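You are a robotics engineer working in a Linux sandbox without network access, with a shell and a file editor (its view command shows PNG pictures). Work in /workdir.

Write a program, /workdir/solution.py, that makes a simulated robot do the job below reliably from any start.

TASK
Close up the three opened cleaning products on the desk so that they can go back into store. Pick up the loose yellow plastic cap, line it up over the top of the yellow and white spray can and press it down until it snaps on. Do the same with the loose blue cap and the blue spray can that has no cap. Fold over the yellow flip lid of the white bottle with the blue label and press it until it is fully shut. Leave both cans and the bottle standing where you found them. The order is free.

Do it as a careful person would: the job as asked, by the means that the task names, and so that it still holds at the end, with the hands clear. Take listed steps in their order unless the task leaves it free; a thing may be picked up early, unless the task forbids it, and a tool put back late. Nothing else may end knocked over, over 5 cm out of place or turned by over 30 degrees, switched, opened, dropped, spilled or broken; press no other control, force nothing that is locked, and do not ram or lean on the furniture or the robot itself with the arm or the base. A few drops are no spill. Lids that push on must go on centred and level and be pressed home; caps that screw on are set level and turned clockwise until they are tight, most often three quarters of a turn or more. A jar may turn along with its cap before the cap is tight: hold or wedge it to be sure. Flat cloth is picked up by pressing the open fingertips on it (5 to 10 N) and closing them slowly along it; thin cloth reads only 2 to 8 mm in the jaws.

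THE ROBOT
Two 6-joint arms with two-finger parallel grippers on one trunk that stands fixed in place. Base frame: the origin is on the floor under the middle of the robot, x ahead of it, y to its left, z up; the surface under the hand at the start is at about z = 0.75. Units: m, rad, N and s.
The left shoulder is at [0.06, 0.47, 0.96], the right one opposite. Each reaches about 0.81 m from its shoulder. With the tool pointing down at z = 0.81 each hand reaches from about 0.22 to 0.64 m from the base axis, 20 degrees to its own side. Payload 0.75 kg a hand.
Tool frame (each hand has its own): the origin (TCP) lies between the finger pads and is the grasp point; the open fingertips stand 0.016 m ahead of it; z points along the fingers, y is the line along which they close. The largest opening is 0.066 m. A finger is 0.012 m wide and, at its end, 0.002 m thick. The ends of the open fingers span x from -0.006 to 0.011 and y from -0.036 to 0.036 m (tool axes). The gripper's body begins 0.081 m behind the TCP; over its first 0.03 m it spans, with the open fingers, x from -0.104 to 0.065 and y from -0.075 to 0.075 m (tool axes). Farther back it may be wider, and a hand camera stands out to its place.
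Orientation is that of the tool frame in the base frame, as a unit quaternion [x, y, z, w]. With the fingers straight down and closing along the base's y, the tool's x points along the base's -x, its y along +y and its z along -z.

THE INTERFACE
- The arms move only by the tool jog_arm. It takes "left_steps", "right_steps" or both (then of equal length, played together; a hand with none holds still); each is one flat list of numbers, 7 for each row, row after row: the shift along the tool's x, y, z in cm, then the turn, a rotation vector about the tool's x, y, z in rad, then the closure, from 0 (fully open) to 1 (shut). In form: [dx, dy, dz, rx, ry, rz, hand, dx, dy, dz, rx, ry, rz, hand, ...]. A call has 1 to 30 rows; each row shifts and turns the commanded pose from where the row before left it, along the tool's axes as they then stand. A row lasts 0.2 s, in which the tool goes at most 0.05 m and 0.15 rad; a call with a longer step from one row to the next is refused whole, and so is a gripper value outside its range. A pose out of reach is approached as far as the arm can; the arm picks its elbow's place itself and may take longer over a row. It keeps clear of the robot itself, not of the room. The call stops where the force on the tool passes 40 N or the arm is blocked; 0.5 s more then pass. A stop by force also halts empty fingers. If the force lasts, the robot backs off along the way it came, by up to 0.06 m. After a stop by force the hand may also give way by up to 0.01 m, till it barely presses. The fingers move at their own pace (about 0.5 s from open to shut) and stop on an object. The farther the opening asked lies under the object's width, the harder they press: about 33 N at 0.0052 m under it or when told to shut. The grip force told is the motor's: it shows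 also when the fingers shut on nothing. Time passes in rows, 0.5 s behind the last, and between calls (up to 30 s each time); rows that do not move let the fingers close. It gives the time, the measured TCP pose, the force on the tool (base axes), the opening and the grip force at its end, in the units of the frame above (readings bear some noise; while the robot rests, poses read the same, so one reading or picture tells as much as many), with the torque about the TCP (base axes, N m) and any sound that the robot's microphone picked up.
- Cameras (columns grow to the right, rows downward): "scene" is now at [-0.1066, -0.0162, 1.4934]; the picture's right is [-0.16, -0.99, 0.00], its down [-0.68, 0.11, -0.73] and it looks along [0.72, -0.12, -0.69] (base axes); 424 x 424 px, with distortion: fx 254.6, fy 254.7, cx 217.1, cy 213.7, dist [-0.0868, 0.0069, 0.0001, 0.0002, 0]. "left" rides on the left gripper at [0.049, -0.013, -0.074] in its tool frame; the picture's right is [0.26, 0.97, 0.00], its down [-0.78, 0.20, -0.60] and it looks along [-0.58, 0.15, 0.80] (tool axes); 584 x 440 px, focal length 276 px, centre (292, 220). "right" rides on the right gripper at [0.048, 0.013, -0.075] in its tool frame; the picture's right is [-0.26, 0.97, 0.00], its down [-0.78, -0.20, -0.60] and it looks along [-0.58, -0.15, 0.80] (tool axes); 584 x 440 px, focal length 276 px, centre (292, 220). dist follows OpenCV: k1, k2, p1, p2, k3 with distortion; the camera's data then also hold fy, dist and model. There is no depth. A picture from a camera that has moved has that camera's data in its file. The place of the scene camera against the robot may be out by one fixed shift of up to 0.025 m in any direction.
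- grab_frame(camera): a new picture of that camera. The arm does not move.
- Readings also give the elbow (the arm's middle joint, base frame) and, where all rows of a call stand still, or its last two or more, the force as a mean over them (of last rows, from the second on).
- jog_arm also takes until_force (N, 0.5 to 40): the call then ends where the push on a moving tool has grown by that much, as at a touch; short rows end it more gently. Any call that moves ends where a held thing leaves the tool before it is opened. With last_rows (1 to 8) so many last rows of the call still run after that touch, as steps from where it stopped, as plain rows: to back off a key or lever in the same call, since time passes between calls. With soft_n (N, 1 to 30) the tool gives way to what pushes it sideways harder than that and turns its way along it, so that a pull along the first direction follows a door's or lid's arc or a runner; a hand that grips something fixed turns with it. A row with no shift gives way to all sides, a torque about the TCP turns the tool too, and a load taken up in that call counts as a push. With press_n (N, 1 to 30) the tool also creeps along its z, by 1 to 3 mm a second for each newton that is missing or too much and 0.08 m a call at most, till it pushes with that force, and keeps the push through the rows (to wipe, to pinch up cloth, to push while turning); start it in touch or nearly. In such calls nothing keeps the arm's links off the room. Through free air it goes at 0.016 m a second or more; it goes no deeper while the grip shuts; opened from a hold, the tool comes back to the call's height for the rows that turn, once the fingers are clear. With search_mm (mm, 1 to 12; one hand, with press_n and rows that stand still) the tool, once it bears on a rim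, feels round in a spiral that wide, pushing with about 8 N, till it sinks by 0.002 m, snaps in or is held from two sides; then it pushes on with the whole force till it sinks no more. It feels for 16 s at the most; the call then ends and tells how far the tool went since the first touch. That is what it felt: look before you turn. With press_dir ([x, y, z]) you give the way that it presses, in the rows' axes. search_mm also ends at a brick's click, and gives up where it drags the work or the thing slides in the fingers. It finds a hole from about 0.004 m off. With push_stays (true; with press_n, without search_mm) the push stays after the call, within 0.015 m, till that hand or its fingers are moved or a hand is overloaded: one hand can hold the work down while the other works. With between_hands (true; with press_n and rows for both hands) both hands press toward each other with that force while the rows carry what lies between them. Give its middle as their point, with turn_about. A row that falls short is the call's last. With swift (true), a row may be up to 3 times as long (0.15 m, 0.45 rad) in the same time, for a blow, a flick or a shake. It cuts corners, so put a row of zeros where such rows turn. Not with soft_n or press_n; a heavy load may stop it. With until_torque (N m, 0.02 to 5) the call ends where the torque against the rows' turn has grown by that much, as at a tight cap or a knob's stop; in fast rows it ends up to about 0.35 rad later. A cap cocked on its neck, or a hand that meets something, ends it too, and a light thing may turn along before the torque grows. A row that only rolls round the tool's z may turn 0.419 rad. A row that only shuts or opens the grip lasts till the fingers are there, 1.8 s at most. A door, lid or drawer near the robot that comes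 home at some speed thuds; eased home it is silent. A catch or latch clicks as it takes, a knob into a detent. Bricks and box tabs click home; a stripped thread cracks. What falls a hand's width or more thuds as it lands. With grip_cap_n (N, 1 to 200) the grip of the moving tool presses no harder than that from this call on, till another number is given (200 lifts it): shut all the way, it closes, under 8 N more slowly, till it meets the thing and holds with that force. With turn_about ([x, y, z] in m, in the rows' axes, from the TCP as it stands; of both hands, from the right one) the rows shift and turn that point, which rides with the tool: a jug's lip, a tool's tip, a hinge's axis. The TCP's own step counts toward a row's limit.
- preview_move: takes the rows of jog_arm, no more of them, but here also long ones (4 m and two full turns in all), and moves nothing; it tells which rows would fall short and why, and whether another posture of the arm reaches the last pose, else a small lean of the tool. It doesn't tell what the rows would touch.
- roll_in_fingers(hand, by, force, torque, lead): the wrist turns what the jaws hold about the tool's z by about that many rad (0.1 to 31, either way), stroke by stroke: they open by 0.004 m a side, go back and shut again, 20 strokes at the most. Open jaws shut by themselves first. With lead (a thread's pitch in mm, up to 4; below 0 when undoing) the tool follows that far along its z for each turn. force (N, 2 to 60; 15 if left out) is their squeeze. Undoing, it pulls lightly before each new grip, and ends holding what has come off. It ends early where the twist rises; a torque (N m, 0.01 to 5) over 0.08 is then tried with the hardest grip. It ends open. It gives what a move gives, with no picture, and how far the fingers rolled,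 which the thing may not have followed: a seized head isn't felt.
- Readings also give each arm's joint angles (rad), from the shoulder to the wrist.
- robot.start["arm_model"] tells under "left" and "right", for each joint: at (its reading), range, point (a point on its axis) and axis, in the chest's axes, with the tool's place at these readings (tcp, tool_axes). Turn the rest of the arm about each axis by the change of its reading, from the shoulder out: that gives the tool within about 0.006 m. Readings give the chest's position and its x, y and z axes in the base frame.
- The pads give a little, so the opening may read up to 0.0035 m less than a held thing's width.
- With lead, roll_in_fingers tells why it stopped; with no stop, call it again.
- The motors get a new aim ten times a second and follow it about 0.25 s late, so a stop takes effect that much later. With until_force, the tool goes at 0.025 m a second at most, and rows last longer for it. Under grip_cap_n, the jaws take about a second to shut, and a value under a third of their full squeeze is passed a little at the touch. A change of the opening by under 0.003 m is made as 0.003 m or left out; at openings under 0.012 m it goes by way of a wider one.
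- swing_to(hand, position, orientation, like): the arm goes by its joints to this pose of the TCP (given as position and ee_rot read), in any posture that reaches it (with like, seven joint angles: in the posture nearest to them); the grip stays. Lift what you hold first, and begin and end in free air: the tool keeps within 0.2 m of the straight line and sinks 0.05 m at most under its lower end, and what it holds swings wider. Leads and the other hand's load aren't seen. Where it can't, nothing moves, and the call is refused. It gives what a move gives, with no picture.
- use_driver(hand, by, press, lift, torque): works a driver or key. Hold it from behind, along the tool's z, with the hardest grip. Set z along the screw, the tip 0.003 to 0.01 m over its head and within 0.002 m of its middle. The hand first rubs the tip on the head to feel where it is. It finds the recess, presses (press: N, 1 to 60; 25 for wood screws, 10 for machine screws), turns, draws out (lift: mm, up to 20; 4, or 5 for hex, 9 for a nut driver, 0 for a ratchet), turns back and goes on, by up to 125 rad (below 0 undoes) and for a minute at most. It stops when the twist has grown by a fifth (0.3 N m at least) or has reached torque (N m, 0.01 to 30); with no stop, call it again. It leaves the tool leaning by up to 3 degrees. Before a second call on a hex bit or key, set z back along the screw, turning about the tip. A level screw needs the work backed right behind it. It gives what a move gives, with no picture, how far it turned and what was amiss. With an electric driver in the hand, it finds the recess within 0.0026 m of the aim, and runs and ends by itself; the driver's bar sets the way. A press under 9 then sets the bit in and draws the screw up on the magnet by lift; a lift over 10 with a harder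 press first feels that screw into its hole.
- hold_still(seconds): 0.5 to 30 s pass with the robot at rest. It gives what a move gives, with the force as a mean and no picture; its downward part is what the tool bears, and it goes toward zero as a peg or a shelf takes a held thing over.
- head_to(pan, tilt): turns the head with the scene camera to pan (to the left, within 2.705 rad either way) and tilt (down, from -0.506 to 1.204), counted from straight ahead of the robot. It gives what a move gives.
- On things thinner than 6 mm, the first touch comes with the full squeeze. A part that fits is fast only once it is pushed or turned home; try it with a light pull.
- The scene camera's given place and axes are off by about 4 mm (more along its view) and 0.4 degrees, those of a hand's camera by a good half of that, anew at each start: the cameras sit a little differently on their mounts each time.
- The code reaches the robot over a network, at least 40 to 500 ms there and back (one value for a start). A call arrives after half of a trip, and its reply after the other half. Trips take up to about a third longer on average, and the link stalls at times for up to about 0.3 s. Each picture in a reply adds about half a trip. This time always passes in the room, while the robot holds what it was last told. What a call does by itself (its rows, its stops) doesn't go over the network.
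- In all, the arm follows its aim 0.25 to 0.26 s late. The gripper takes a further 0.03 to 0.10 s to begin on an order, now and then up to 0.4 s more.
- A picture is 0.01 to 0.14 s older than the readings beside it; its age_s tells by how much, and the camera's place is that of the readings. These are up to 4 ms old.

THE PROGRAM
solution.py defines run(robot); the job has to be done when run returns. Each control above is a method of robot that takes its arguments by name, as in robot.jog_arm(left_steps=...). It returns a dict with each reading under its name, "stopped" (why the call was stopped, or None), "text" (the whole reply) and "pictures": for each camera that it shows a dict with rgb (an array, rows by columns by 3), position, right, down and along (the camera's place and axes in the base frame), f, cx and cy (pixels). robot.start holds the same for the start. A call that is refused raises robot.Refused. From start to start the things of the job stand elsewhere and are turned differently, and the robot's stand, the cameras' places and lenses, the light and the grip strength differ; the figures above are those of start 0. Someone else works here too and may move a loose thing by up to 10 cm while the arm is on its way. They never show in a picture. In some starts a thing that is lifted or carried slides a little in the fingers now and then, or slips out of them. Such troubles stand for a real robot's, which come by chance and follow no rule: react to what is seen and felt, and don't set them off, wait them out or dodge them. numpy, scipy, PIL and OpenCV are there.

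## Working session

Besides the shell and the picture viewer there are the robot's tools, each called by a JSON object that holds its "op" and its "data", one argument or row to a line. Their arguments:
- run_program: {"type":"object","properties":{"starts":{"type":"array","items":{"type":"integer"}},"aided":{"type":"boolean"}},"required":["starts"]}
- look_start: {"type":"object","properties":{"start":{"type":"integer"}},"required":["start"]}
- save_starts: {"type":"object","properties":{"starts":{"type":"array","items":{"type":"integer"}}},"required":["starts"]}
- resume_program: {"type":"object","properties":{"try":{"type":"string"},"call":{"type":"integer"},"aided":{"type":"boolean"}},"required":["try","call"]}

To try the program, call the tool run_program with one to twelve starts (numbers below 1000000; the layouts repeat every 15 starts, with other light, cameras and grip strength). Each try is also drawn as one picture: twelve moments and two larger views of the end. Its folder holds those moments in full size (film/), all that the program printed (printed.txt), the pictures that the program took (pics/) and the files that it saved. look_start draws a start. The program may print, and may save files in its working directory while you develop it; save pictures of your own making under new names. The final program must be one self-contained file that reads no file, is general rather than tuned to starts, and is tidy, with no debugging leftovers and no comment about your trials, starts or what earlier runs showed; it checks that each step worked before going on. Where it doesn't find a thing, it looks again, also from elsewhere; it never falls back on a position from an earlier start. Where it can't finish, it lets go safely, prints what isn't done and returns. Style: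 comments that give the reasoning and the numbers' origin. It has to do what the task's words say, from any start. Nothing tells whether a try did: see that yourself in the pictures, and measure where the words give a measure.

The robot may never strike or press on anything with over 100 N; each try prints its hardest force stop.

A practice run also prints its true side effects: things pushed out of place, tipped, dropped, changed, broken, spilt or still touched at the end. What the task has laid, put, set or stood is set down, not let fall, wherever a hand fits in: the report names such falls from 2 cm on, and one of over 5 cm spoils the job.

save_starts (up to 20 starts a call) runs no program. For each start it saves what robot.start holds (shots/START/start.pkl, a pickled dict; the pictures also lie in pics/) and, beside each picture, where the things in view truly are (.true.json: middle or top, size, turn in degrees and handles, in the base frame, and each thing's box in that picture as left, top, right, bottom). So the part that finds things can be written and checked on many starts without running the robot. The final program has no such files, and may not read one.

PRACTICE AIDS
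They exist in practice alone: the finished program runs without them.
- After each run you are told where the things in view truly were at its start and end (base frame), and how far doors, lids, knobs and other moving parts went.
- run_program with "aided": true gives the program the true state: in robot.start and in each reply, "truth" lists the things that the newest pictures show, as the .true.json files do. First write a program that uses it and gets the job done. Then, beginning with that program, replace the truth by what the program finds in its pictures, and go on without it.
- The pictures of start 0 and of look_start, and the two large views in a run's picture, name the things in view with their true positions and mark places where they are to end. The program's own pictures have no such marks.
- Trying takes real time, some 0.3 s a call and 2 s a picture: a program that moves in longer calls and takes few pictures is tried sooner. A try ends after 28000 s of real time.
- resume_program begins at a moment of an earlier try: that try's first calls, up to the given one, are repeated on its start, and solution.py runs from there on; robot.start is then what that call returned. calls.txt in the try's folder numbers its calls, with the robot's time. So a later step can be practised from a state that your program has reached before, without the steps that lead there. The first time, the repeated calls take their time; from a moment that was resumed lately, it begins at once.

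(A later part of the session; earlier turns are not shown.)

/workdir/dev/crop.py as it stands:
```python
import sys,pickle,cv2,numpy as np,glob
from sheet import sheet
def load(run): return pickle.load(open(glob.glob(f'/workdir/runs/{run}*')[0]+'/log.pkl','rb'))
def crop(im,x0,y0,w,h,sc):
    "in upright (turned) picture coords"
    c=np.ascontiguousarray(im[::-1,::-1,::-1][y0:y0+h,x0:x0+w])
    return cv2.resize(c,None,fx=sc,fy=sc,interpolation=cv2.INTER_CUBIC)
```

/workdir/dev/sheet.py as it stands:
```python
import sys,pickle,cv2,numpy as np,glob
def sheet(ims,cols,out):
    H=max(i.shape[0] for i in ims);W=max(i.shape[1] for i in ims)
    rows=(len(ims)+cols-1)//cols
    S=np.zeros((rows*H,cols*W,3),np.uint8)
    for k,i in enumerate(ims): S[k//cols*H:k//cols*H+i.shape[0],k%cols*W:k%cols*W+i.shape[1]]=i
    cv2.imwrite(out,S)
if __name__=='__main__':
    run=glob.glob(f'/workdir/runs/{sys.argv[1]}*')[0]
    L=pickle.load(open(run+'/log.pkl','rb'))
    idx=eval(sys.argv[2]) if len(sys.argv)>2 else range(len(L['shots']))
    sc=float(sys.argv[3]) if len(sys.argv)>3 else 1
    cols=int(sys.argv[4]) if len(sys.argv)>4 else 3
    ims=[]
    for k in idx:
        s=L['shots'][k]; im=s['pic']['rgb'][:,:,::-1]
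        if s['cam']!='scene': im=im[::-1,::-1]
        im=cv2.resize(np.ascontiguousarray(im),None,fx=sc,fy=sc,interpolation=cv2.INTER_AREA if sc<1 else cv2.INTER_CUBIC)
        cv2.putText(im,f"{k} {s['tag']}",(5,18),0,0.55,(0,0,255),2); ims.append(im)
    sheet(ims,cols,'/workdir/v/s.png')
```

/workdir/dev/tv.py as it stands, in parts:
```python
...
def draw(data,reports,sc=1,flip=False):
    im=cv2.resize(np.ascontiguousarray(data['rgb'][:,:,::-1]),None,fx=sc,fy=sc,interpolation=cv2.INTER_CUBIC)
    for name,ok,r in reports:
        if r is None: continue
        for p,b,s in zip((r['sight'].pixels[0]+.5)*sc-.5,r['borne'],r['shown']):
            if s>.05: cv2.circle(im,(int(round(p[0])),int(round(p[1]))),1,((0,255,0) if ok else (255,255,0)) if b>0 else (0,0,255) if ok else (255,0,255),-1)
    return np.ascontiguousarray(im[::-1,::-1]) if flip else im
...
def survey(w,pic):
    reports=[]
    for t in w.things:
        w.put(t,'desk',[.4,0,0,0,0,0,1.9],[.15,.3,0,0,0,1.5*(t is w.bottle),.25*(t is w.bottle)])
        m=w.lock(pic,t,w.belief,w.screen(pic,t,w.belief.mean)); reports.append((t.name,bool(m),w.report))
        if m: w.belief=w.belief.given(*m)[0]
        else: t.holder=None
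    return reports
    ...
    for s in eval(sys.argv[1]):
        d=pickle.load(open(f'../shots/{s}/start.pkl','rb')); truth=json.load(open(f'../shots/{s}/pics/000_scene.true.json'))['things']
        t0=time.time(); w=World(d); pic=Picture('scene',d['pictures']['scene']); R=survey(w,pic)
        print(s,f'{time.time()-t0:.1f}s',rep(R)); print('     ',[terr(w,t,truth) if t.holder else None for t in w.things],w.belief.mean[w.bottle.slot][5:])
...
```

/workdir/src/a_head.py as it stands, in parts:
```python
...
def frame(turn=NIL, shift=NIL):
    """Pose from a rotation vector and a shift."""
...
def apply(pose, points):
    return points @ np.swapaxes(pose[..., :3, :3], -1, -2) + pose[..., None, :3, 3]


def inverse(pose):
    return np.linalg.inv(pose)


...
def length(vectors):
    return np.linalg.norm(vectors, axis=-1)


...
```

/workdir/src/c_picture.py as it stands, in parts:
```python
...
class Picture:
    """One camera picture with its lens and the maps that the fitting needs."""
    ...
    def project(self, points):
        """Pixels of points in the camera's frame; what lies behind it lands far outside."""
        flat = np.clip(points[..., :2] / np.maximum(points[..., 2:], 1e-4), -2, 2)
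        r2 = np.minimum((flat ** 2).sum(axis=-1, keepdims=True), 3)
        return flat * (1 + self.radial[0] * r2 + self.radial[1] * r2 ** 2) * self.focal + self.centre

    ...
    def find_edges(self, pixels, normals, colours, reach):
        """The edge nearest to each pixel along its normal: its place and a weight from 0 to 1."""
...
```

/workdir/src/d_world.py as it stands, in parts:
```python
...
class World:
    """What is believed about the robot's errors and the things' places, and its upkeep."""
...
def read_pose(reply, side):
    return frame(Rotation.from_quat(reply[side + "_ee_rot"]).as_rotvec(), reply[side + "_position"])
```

View /workdir/v/s.png

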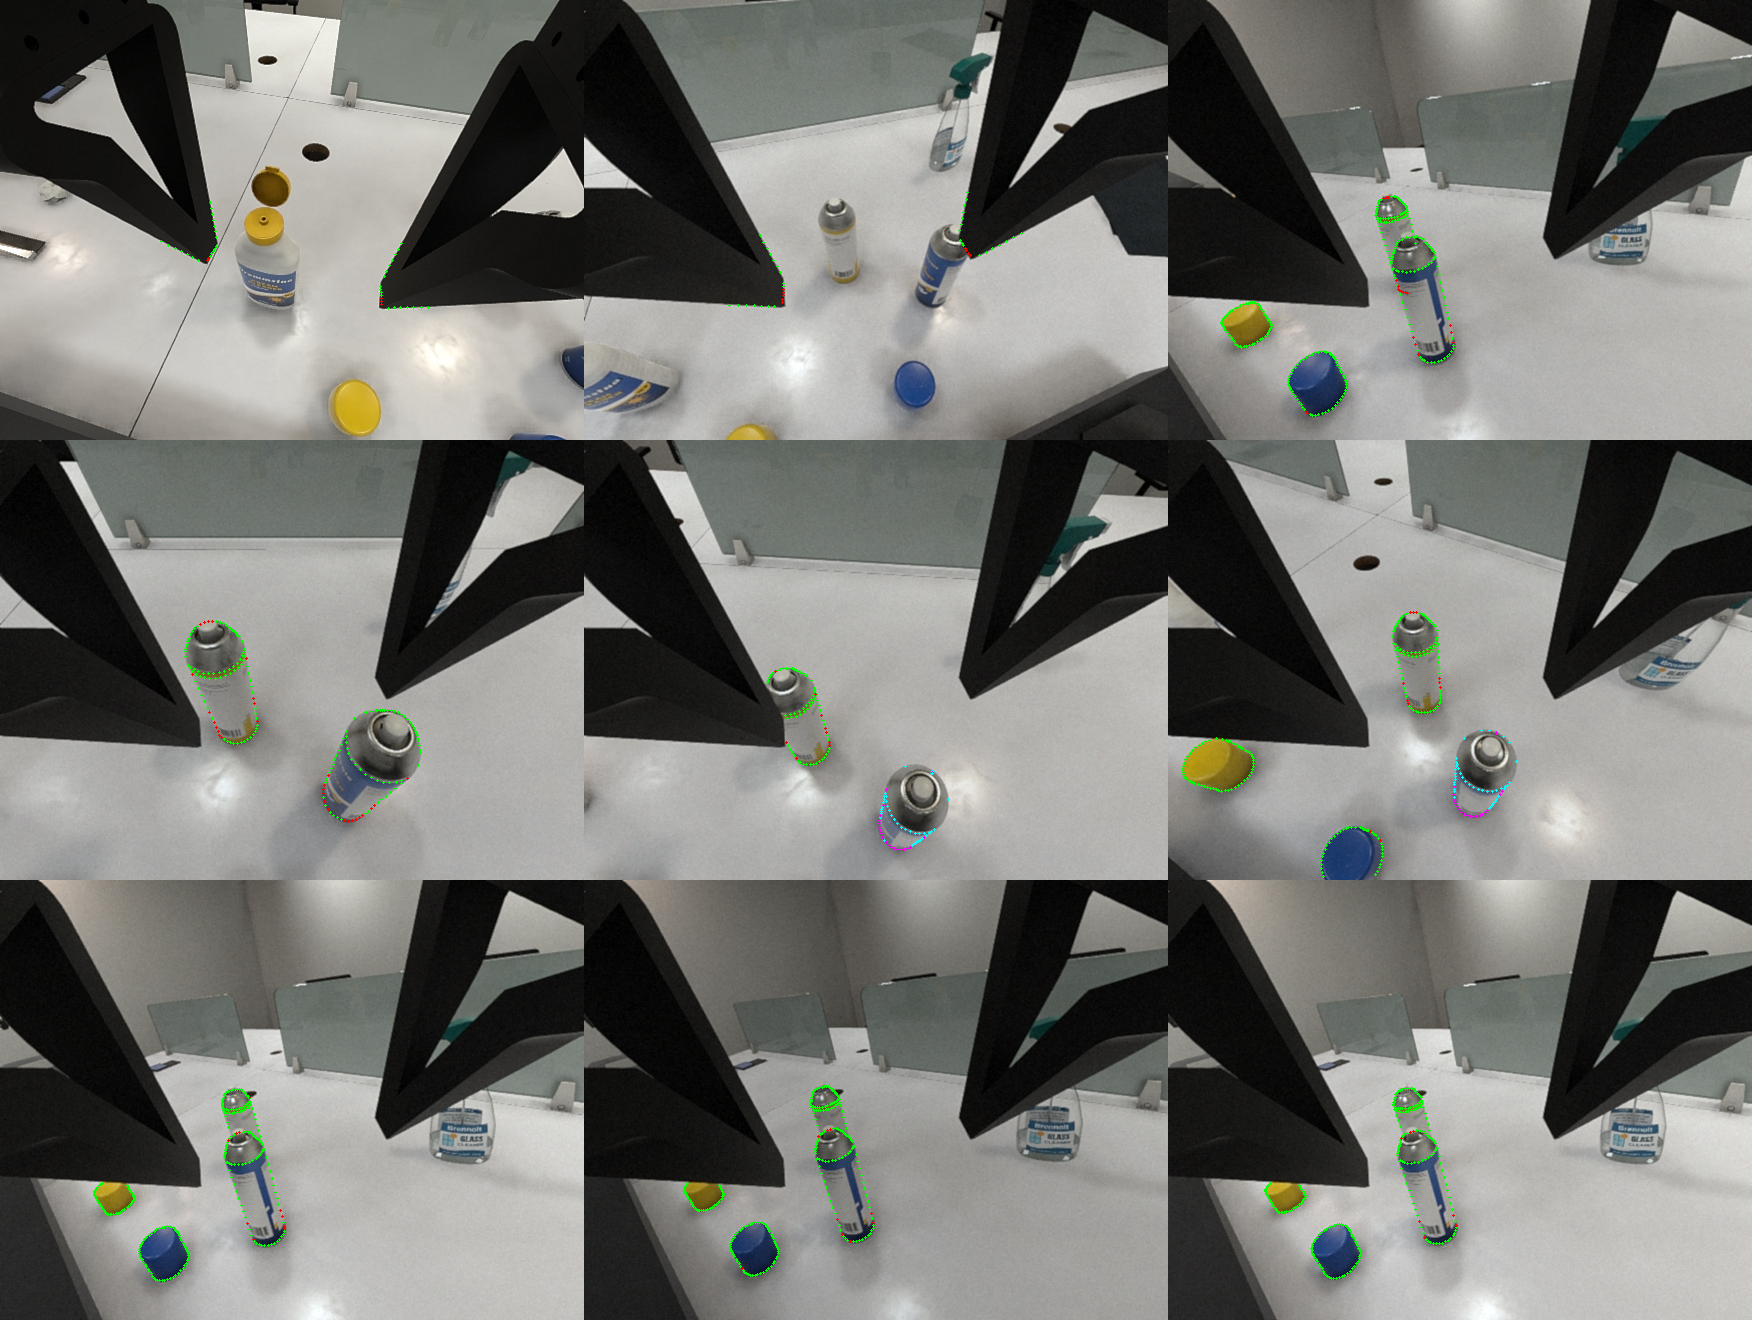

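```bash
cd /workdir/dev && cat > an9.py <<'E'
from tv import *
from scipy.optimize import least_squares
# corners for the right hand: finger on the camera's side (+y) and the far one
g0=np.array([[(-0.0093, 0.0352), (-0.0016, 0.0332), (0.0082, 0.0342),(0.0128, 0.0447)]]*2)*[[[1,1]],[[1,-1]]]
Zs=np.array([-.0055,.016,.016,-.0055]); t=np.linspace(.15,.85,7)
def model(g,m):
    P=np.dstack([g[...,0],g[...,1]*m,np.tile(Zs,(2,1))]); a=P[:,:-1].reshape(-1,3); b=P[:,1:].reshape(-1,3)
    return (a[:,None]+t[:,None]*(b-a)[:,None]).reshape(-1,3),np.repeat(b-a,7,0)
D=[]
for s in range(20):
    d=pickle.load(open(f'../shots/{s}/start.pkl','rb'))
    for h in ('left','right'):
        pic=Picture(h,d['pictures'][h]); D.append(dict(pic=pic,M=inverse(read_pose(d,h))@pic.pose,m=1 if h=='right' else -1,t=np.zeros(3),s=s,h=h))
def pix(d,g,tt):
    P,T=model(g,d['m']); C=inverse(d['M']@frame(shift=tt)); p=d['pic'].project(apply(C,P)); q=d['pic'].project(apply(C,P+1e-3*T))-p
    return p,q[:,::-1]*[-1,1]/length(q)[:,None]
g=g0.copy()
for reach in (12,8,5,3,2,2):
    for d in D:
        p,d['n']=pix(d,g,d['t']); d['q'],d['w']=d['pic'].find_edges(p,d['n'],np.zeros(len(p)),reach)
    def res(x):
        tt=x[16:].reshape(-1,3); gg=x[:16].reshape(2,4,2)
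        return np.r_[np.concatenate([((pix(d,gg,tt[i])[0]-d['q'])*d['n']).sum(1)*d['w'] for i,d in enumerate(D)]),tt.mean(0)*[1e5,1e5,0],(abs(gg[:,1:3,1]).mean()-.0335)*1e5,(gg-g0).ravel()*100]
    x=least_squares(res,np.r_[g.ravel(),np.concatenate([d['t'] for d in D])],loss='soft_l1',f_scale=.5,x_scale=.001,max_nfev=8).x
    if reach<10: g=x[:16].reshape(2,4,2)
    for i,d in enumerate(D): d['t']=x[16+3*i:19+3*i]
    print(np.median(abs(res(x))),np.percentile(abs(res(x)),95),g.ravel()*1000)
T=np.array([d['t'] for d in D])*1000; print(T.mean(0),T.std(0))
for d in D:
    if d['s'] in (0,2,11): print(d['s'],d['h'],d['t']*1e3)
E
OMP_NUM_THREADS=1 python3 an9.py; cat > /tmp/x.py <<'E'
import sys; sys.path.insert(0,'/workdir/dev')
from tv import *
ims=[]
for s in [9,16,10]:
    d=pickle.load(open(f'/workdir/shots/{s}/start.pkl','rb')); w=World(d); R=survey(w,Picture('scene',d['pictures']['scene'])); ims.append(draw(d['pictures']['scene'],R,1.5))
sheet(ims,3,'/workdir/v/s.png')
E
python3 /tmp/x.py
```

```text
0.525092737933784 5.1428321385519835 [ -9.3  35.2  -1.6  33.2   8.2  34.2  12.8  44.7  -9.3 -35.2  -1.6 -33.2   8.2 -34.2  12.8 -44.7]
0.17702356401588315 1.4788895128082138 [ -9.06  35.38  -1.18  33.24   9.22  33.41  12.88  44.73  -9.29 -35.19  -1.24 -32.87   9.08 -32.57  12.83 -44.69]
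0.13470672313516346 0.5695589971112794 [ -8.88  35.43  -1.02  33.27   9.42  33.38  13.08  44.59  -9.29 -35.26  -1.05 -32.77   9.16 -32.75  12.89 -44.89]
0.12742595217985642 0.4752960455942564 [ -8.78  35.47  -1.01  33.33   9.46  33.43  13.22  44.42  -9.33 -35.34  -1.05 -32.8    9.22 -32.78  12.91 -45.03]
0.1257520567351955 0.454475721912282 [ -8.09  35.84  -0.74  33.85   9.81  33.95  13.94  43.84  -9.66 -36.01  -0.79 -33.08   9.57 -33.06  13.11 -45.93]
0.12353592160837479 0.44779844159474785 [ -7.71  35.72  -0.8   33.89   9.78  34.    13.98  43.67 -10.28 -36.37  -0.83 -33.06   9.54 -33.04  12.88 -46.75]
[-0.06 -0.   -1.99] [1.58 1.8  3.39]
0 left [ 0.72  3.09 -7.35]
0 right [ 0.25 -1.92 -0.24]
2 left [-0.34 -1.14 -4.82]
2 right [-0.93 -2.34 -4.31]
11 left [ 0.94 -0.16 -9.7 ]
11 right [ 2.78 -2.32 -3.35]
```

View /workdir/v/s.png

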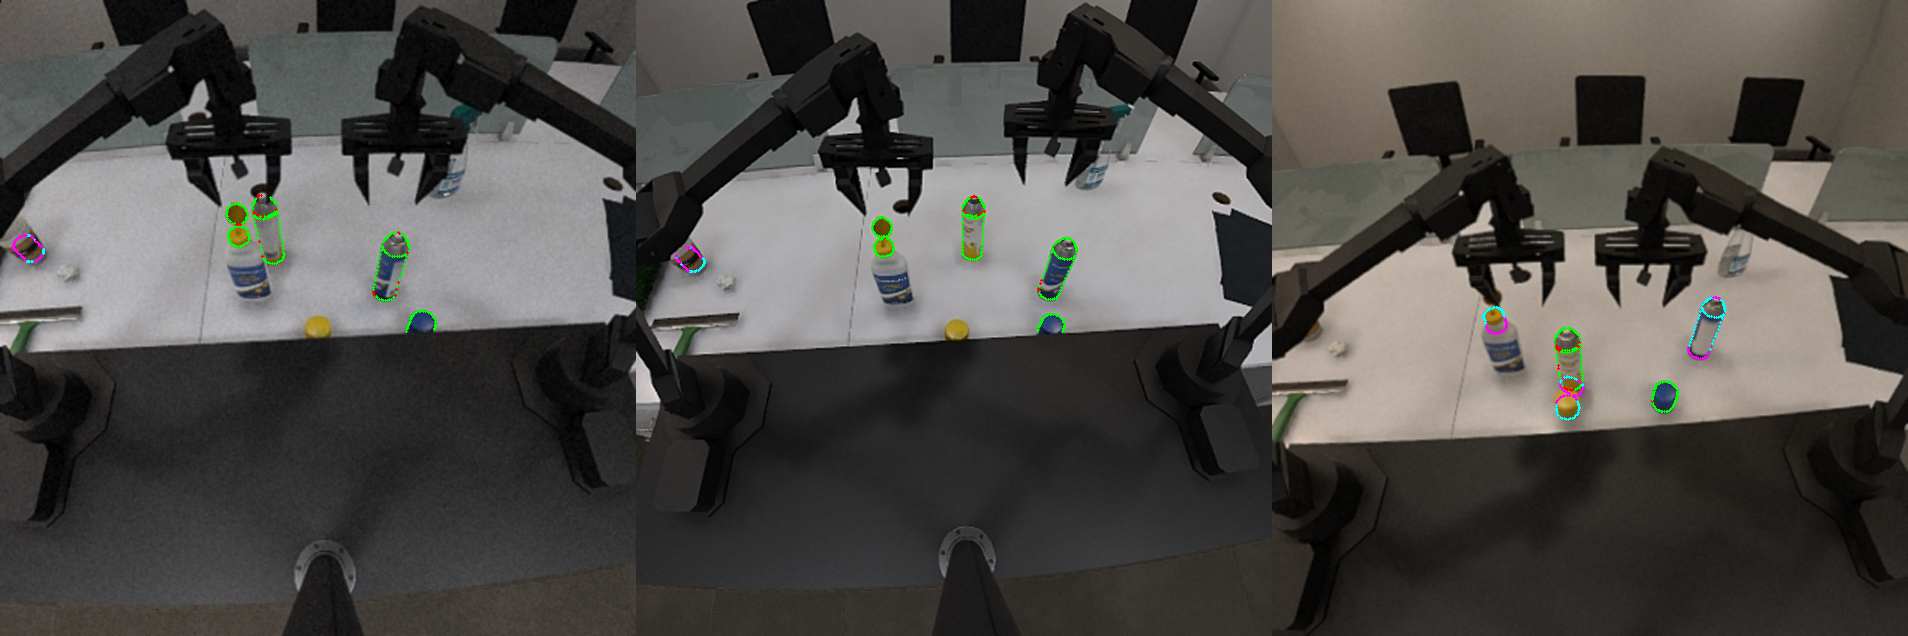

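```bash
cd /workdir/dev && cat > an9.py <<'E'
from tv import *
from scipy.optimize import least_squares
g0=np.array([-0.0093, 0.0352, -0.001, 0.0333, 0.0094, 0.0333,0.0128, 0.0447,.016]); t=np.linspace(.15,.85,7)
def model(g):
    P=np.c_[g[:8].reshape(4,2),g[8]+np.array([-.0215,0,0,-.0215])]; P=np.stack([P,P*[1,-1,1]]); a=P[:,:-1].reshape(-1,3); b=P[:,1:].reshape(-1,3)
    return (a[:,None]+t[:,None]*(b-a)[:,None]).reshape(-1,3),np.repeat(b-a,7,0)
D=[]
for s in range(20):
    d=pickle.load(open(f'../shots/{s}/start.pkl','rb'))
    for h in ('left','right'):
        pic=Picture(h,d['pictures'][h]); D.append(dict(pic=pic,M=inverse(read_pose(d,h))@pic.pose,t=np.zeros(3),s=s,h=h))
def pix(d,g,tt):
    P,T=model(g); C=inverse(d['M']@frame(shift=tt)); p=d['pic'].project(apply(C,P)); q=d['pic'].project(apply(C,P+1e-3*T))-p
    return p,q[:,::-1]*[-1,1]/length(q)[:,None]
g=g0.copy()
for reach in (12,8,5,3,2,2):
    for d in D:
        p,d['n']=pix(d,g,d['t']); d['q'],d['w']=d['pic'].find_edges(p,d['n'],np.zeros(len(p)),reach)
    def res(x):
        tt=x[9:].reshape(-1,3); gg=x[:9]
        return np.r_[np.concatenate([((pix(d,gg,tt[i])[0]-d['q'])*d['n']).sum(1)*d['w'] for i,d in enumerate(D)]),tt.mean(0)*1e5,(gg-g0)*300]
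    x=least_squares(res,np.r_[g,np.concatenate([d['t'] for d in D])],loss='soft_l1',f_scale=.5,x_scale=.001,max_nfev=8).x
    if reach<10: g=x[:9]
    for i,d in enumerate(D): d['t']=x[9+3*i:12+3*i]
    print(np.median(abs(res(x))),np.percentile(abs(res(x)),95),g.ravel()*1000)
T=np.array([d['t'] for d in D])*1000; print(T.mean(0),T.std(0))
for d in D:
    if d['s'] in (0,2,11): print(d['s'],d['h'],d['t']*1e3)
E
OMP_NUM_THREADS=1 python3 an9.py; cat > /tmp/x.py <<'E'
import sys; sys.path.insert(0,'/workdir/dev')
from tv import *
from crop import crop
ims=[]
L=load('009'); 
for k in (0,1,2,3,4,6,8,9): ims.append(np.ascontiguousarray(L['shots'][k]['pic']['rgb'][::-1,::-1,::-1]))
L=load('003'); print([(i,s['cam'],s['tag']) for i,s in enumerate(L['shots'])])
sheet(ims,3,'/workdir/v/s.png')
for s,pts in ((9,[(19,168),(212,218),(158,142),(158,157),(409,123)]),(16,[(35,175),(214,220),(164,151),(165,165)])):
    d=pickle.load(open(f'/workdir/shots/{s}/start.pkl','rb')); rgb=d['pictures']['scene']['rgb'].astype(float); wb=np.median(rgb[190:210,190:230].reshape(-1,3),0)
    for x,y in pts: print(s,x,y,rgb[y-1:y+2,x-1:x+2].mean((0,1))/wb)
E
python3 /tmp/x.py
```

```text
0.4330606021057764 4.263296992903546 [-9.3 35.2 -1.  33.3  9.4 33.3 12.8 44.7 16. ]
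0.17982019880118544 1.0685256761139525 [-8.54 34.98 -1.04 32.98  9.19 33.07 12.79 44.98 16.36]
0.1360045289539057 0.5761325103895882 [-8.65 35.05 -1.34 33.13  8.99 33.21 12.4  45.76 16.79]
0.12702001232808607 0.5303969758123973 [-8.84 35.15 -1.35 33.14  8.98 33.22 12.36 45.88 16.77]
0.12523630901134836 0.5165095434047985 [-8.85 35.15 -1.36 33.14  8.99 33.21 12.38 45.85 16.75]
0.12347806828400867 0.5171447922399716 [-8.86 35.16 -1.36 33.14  8.99 33.21 12.38 45.85 16.75]
[-0.04 -0.   -0.  ] [1.6  1.77 3.37]
0 left [ 0.98  3.04 -5.3 ]
0 right [-0.04 -1.95  1.74]
2 left [-0.06 -1.19 -2.79]
2 right [-1.21 -2.37 -2.29]
11 left [ 1.22 -0.22 -7.61]
11 right [ 2.48 -2.35 -1.36]
[(0, 'right', '0 0.1 1.05'), (1, 'right', '0 0.07 1.0'), (2, 'right', '0 0.0 1.0'), (3, 'right', '30 0.0 1.0'), (4, 'right', '30 0.05 0.99'), (5, 'right', '30 0.08 0.95'), (6, 'right', '53 0.07 0.97'), (7, 'right', '53 0.05 0.93'), (8, 'right', '53 0.09 0.9'), (9, 'left', '0 0 0.1 1.07'), (10, 'left', '0 0 0.05 1.04'), (11, 'left', '-0.8 0 0.05 1.04'), (12, 'left', '-1.57 0 0.05 1.04'), (13, 'left', '-1.57 30 0.05 1.04'), (14, 'left', '-1.57 53 0.07 1.0'), (15, 'left', '-1.57 53 0.06 0.96'), (16, 'scene', ''), (17, 'left', '-1.57 53 0.12 0.92'), (18, 'left', '-0.8 53 0.12 0.96'), (19, 'scene', ''), (20, 'left', '-0.3 53 0.1 0.96'), (21, 'scene', ''), (22, 'scene', '')]
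9 19 168 [0.25 0.2  0.15]
9 212 218 [1.07 0.9  0.27]
9 158 142 [0.65 0.48 0.06]
9 158 157 [0.97 0.75 0.1 ]
9 409 123 [0.25 0.19 0.14]
16 35 175 [0.19 0.16 0.13]
16 214 220 [0.99 0.85 0.25]
16 164 151 [0.6  0.43 0.05]
16 165 165 [0.96 0.75 0.12]
```

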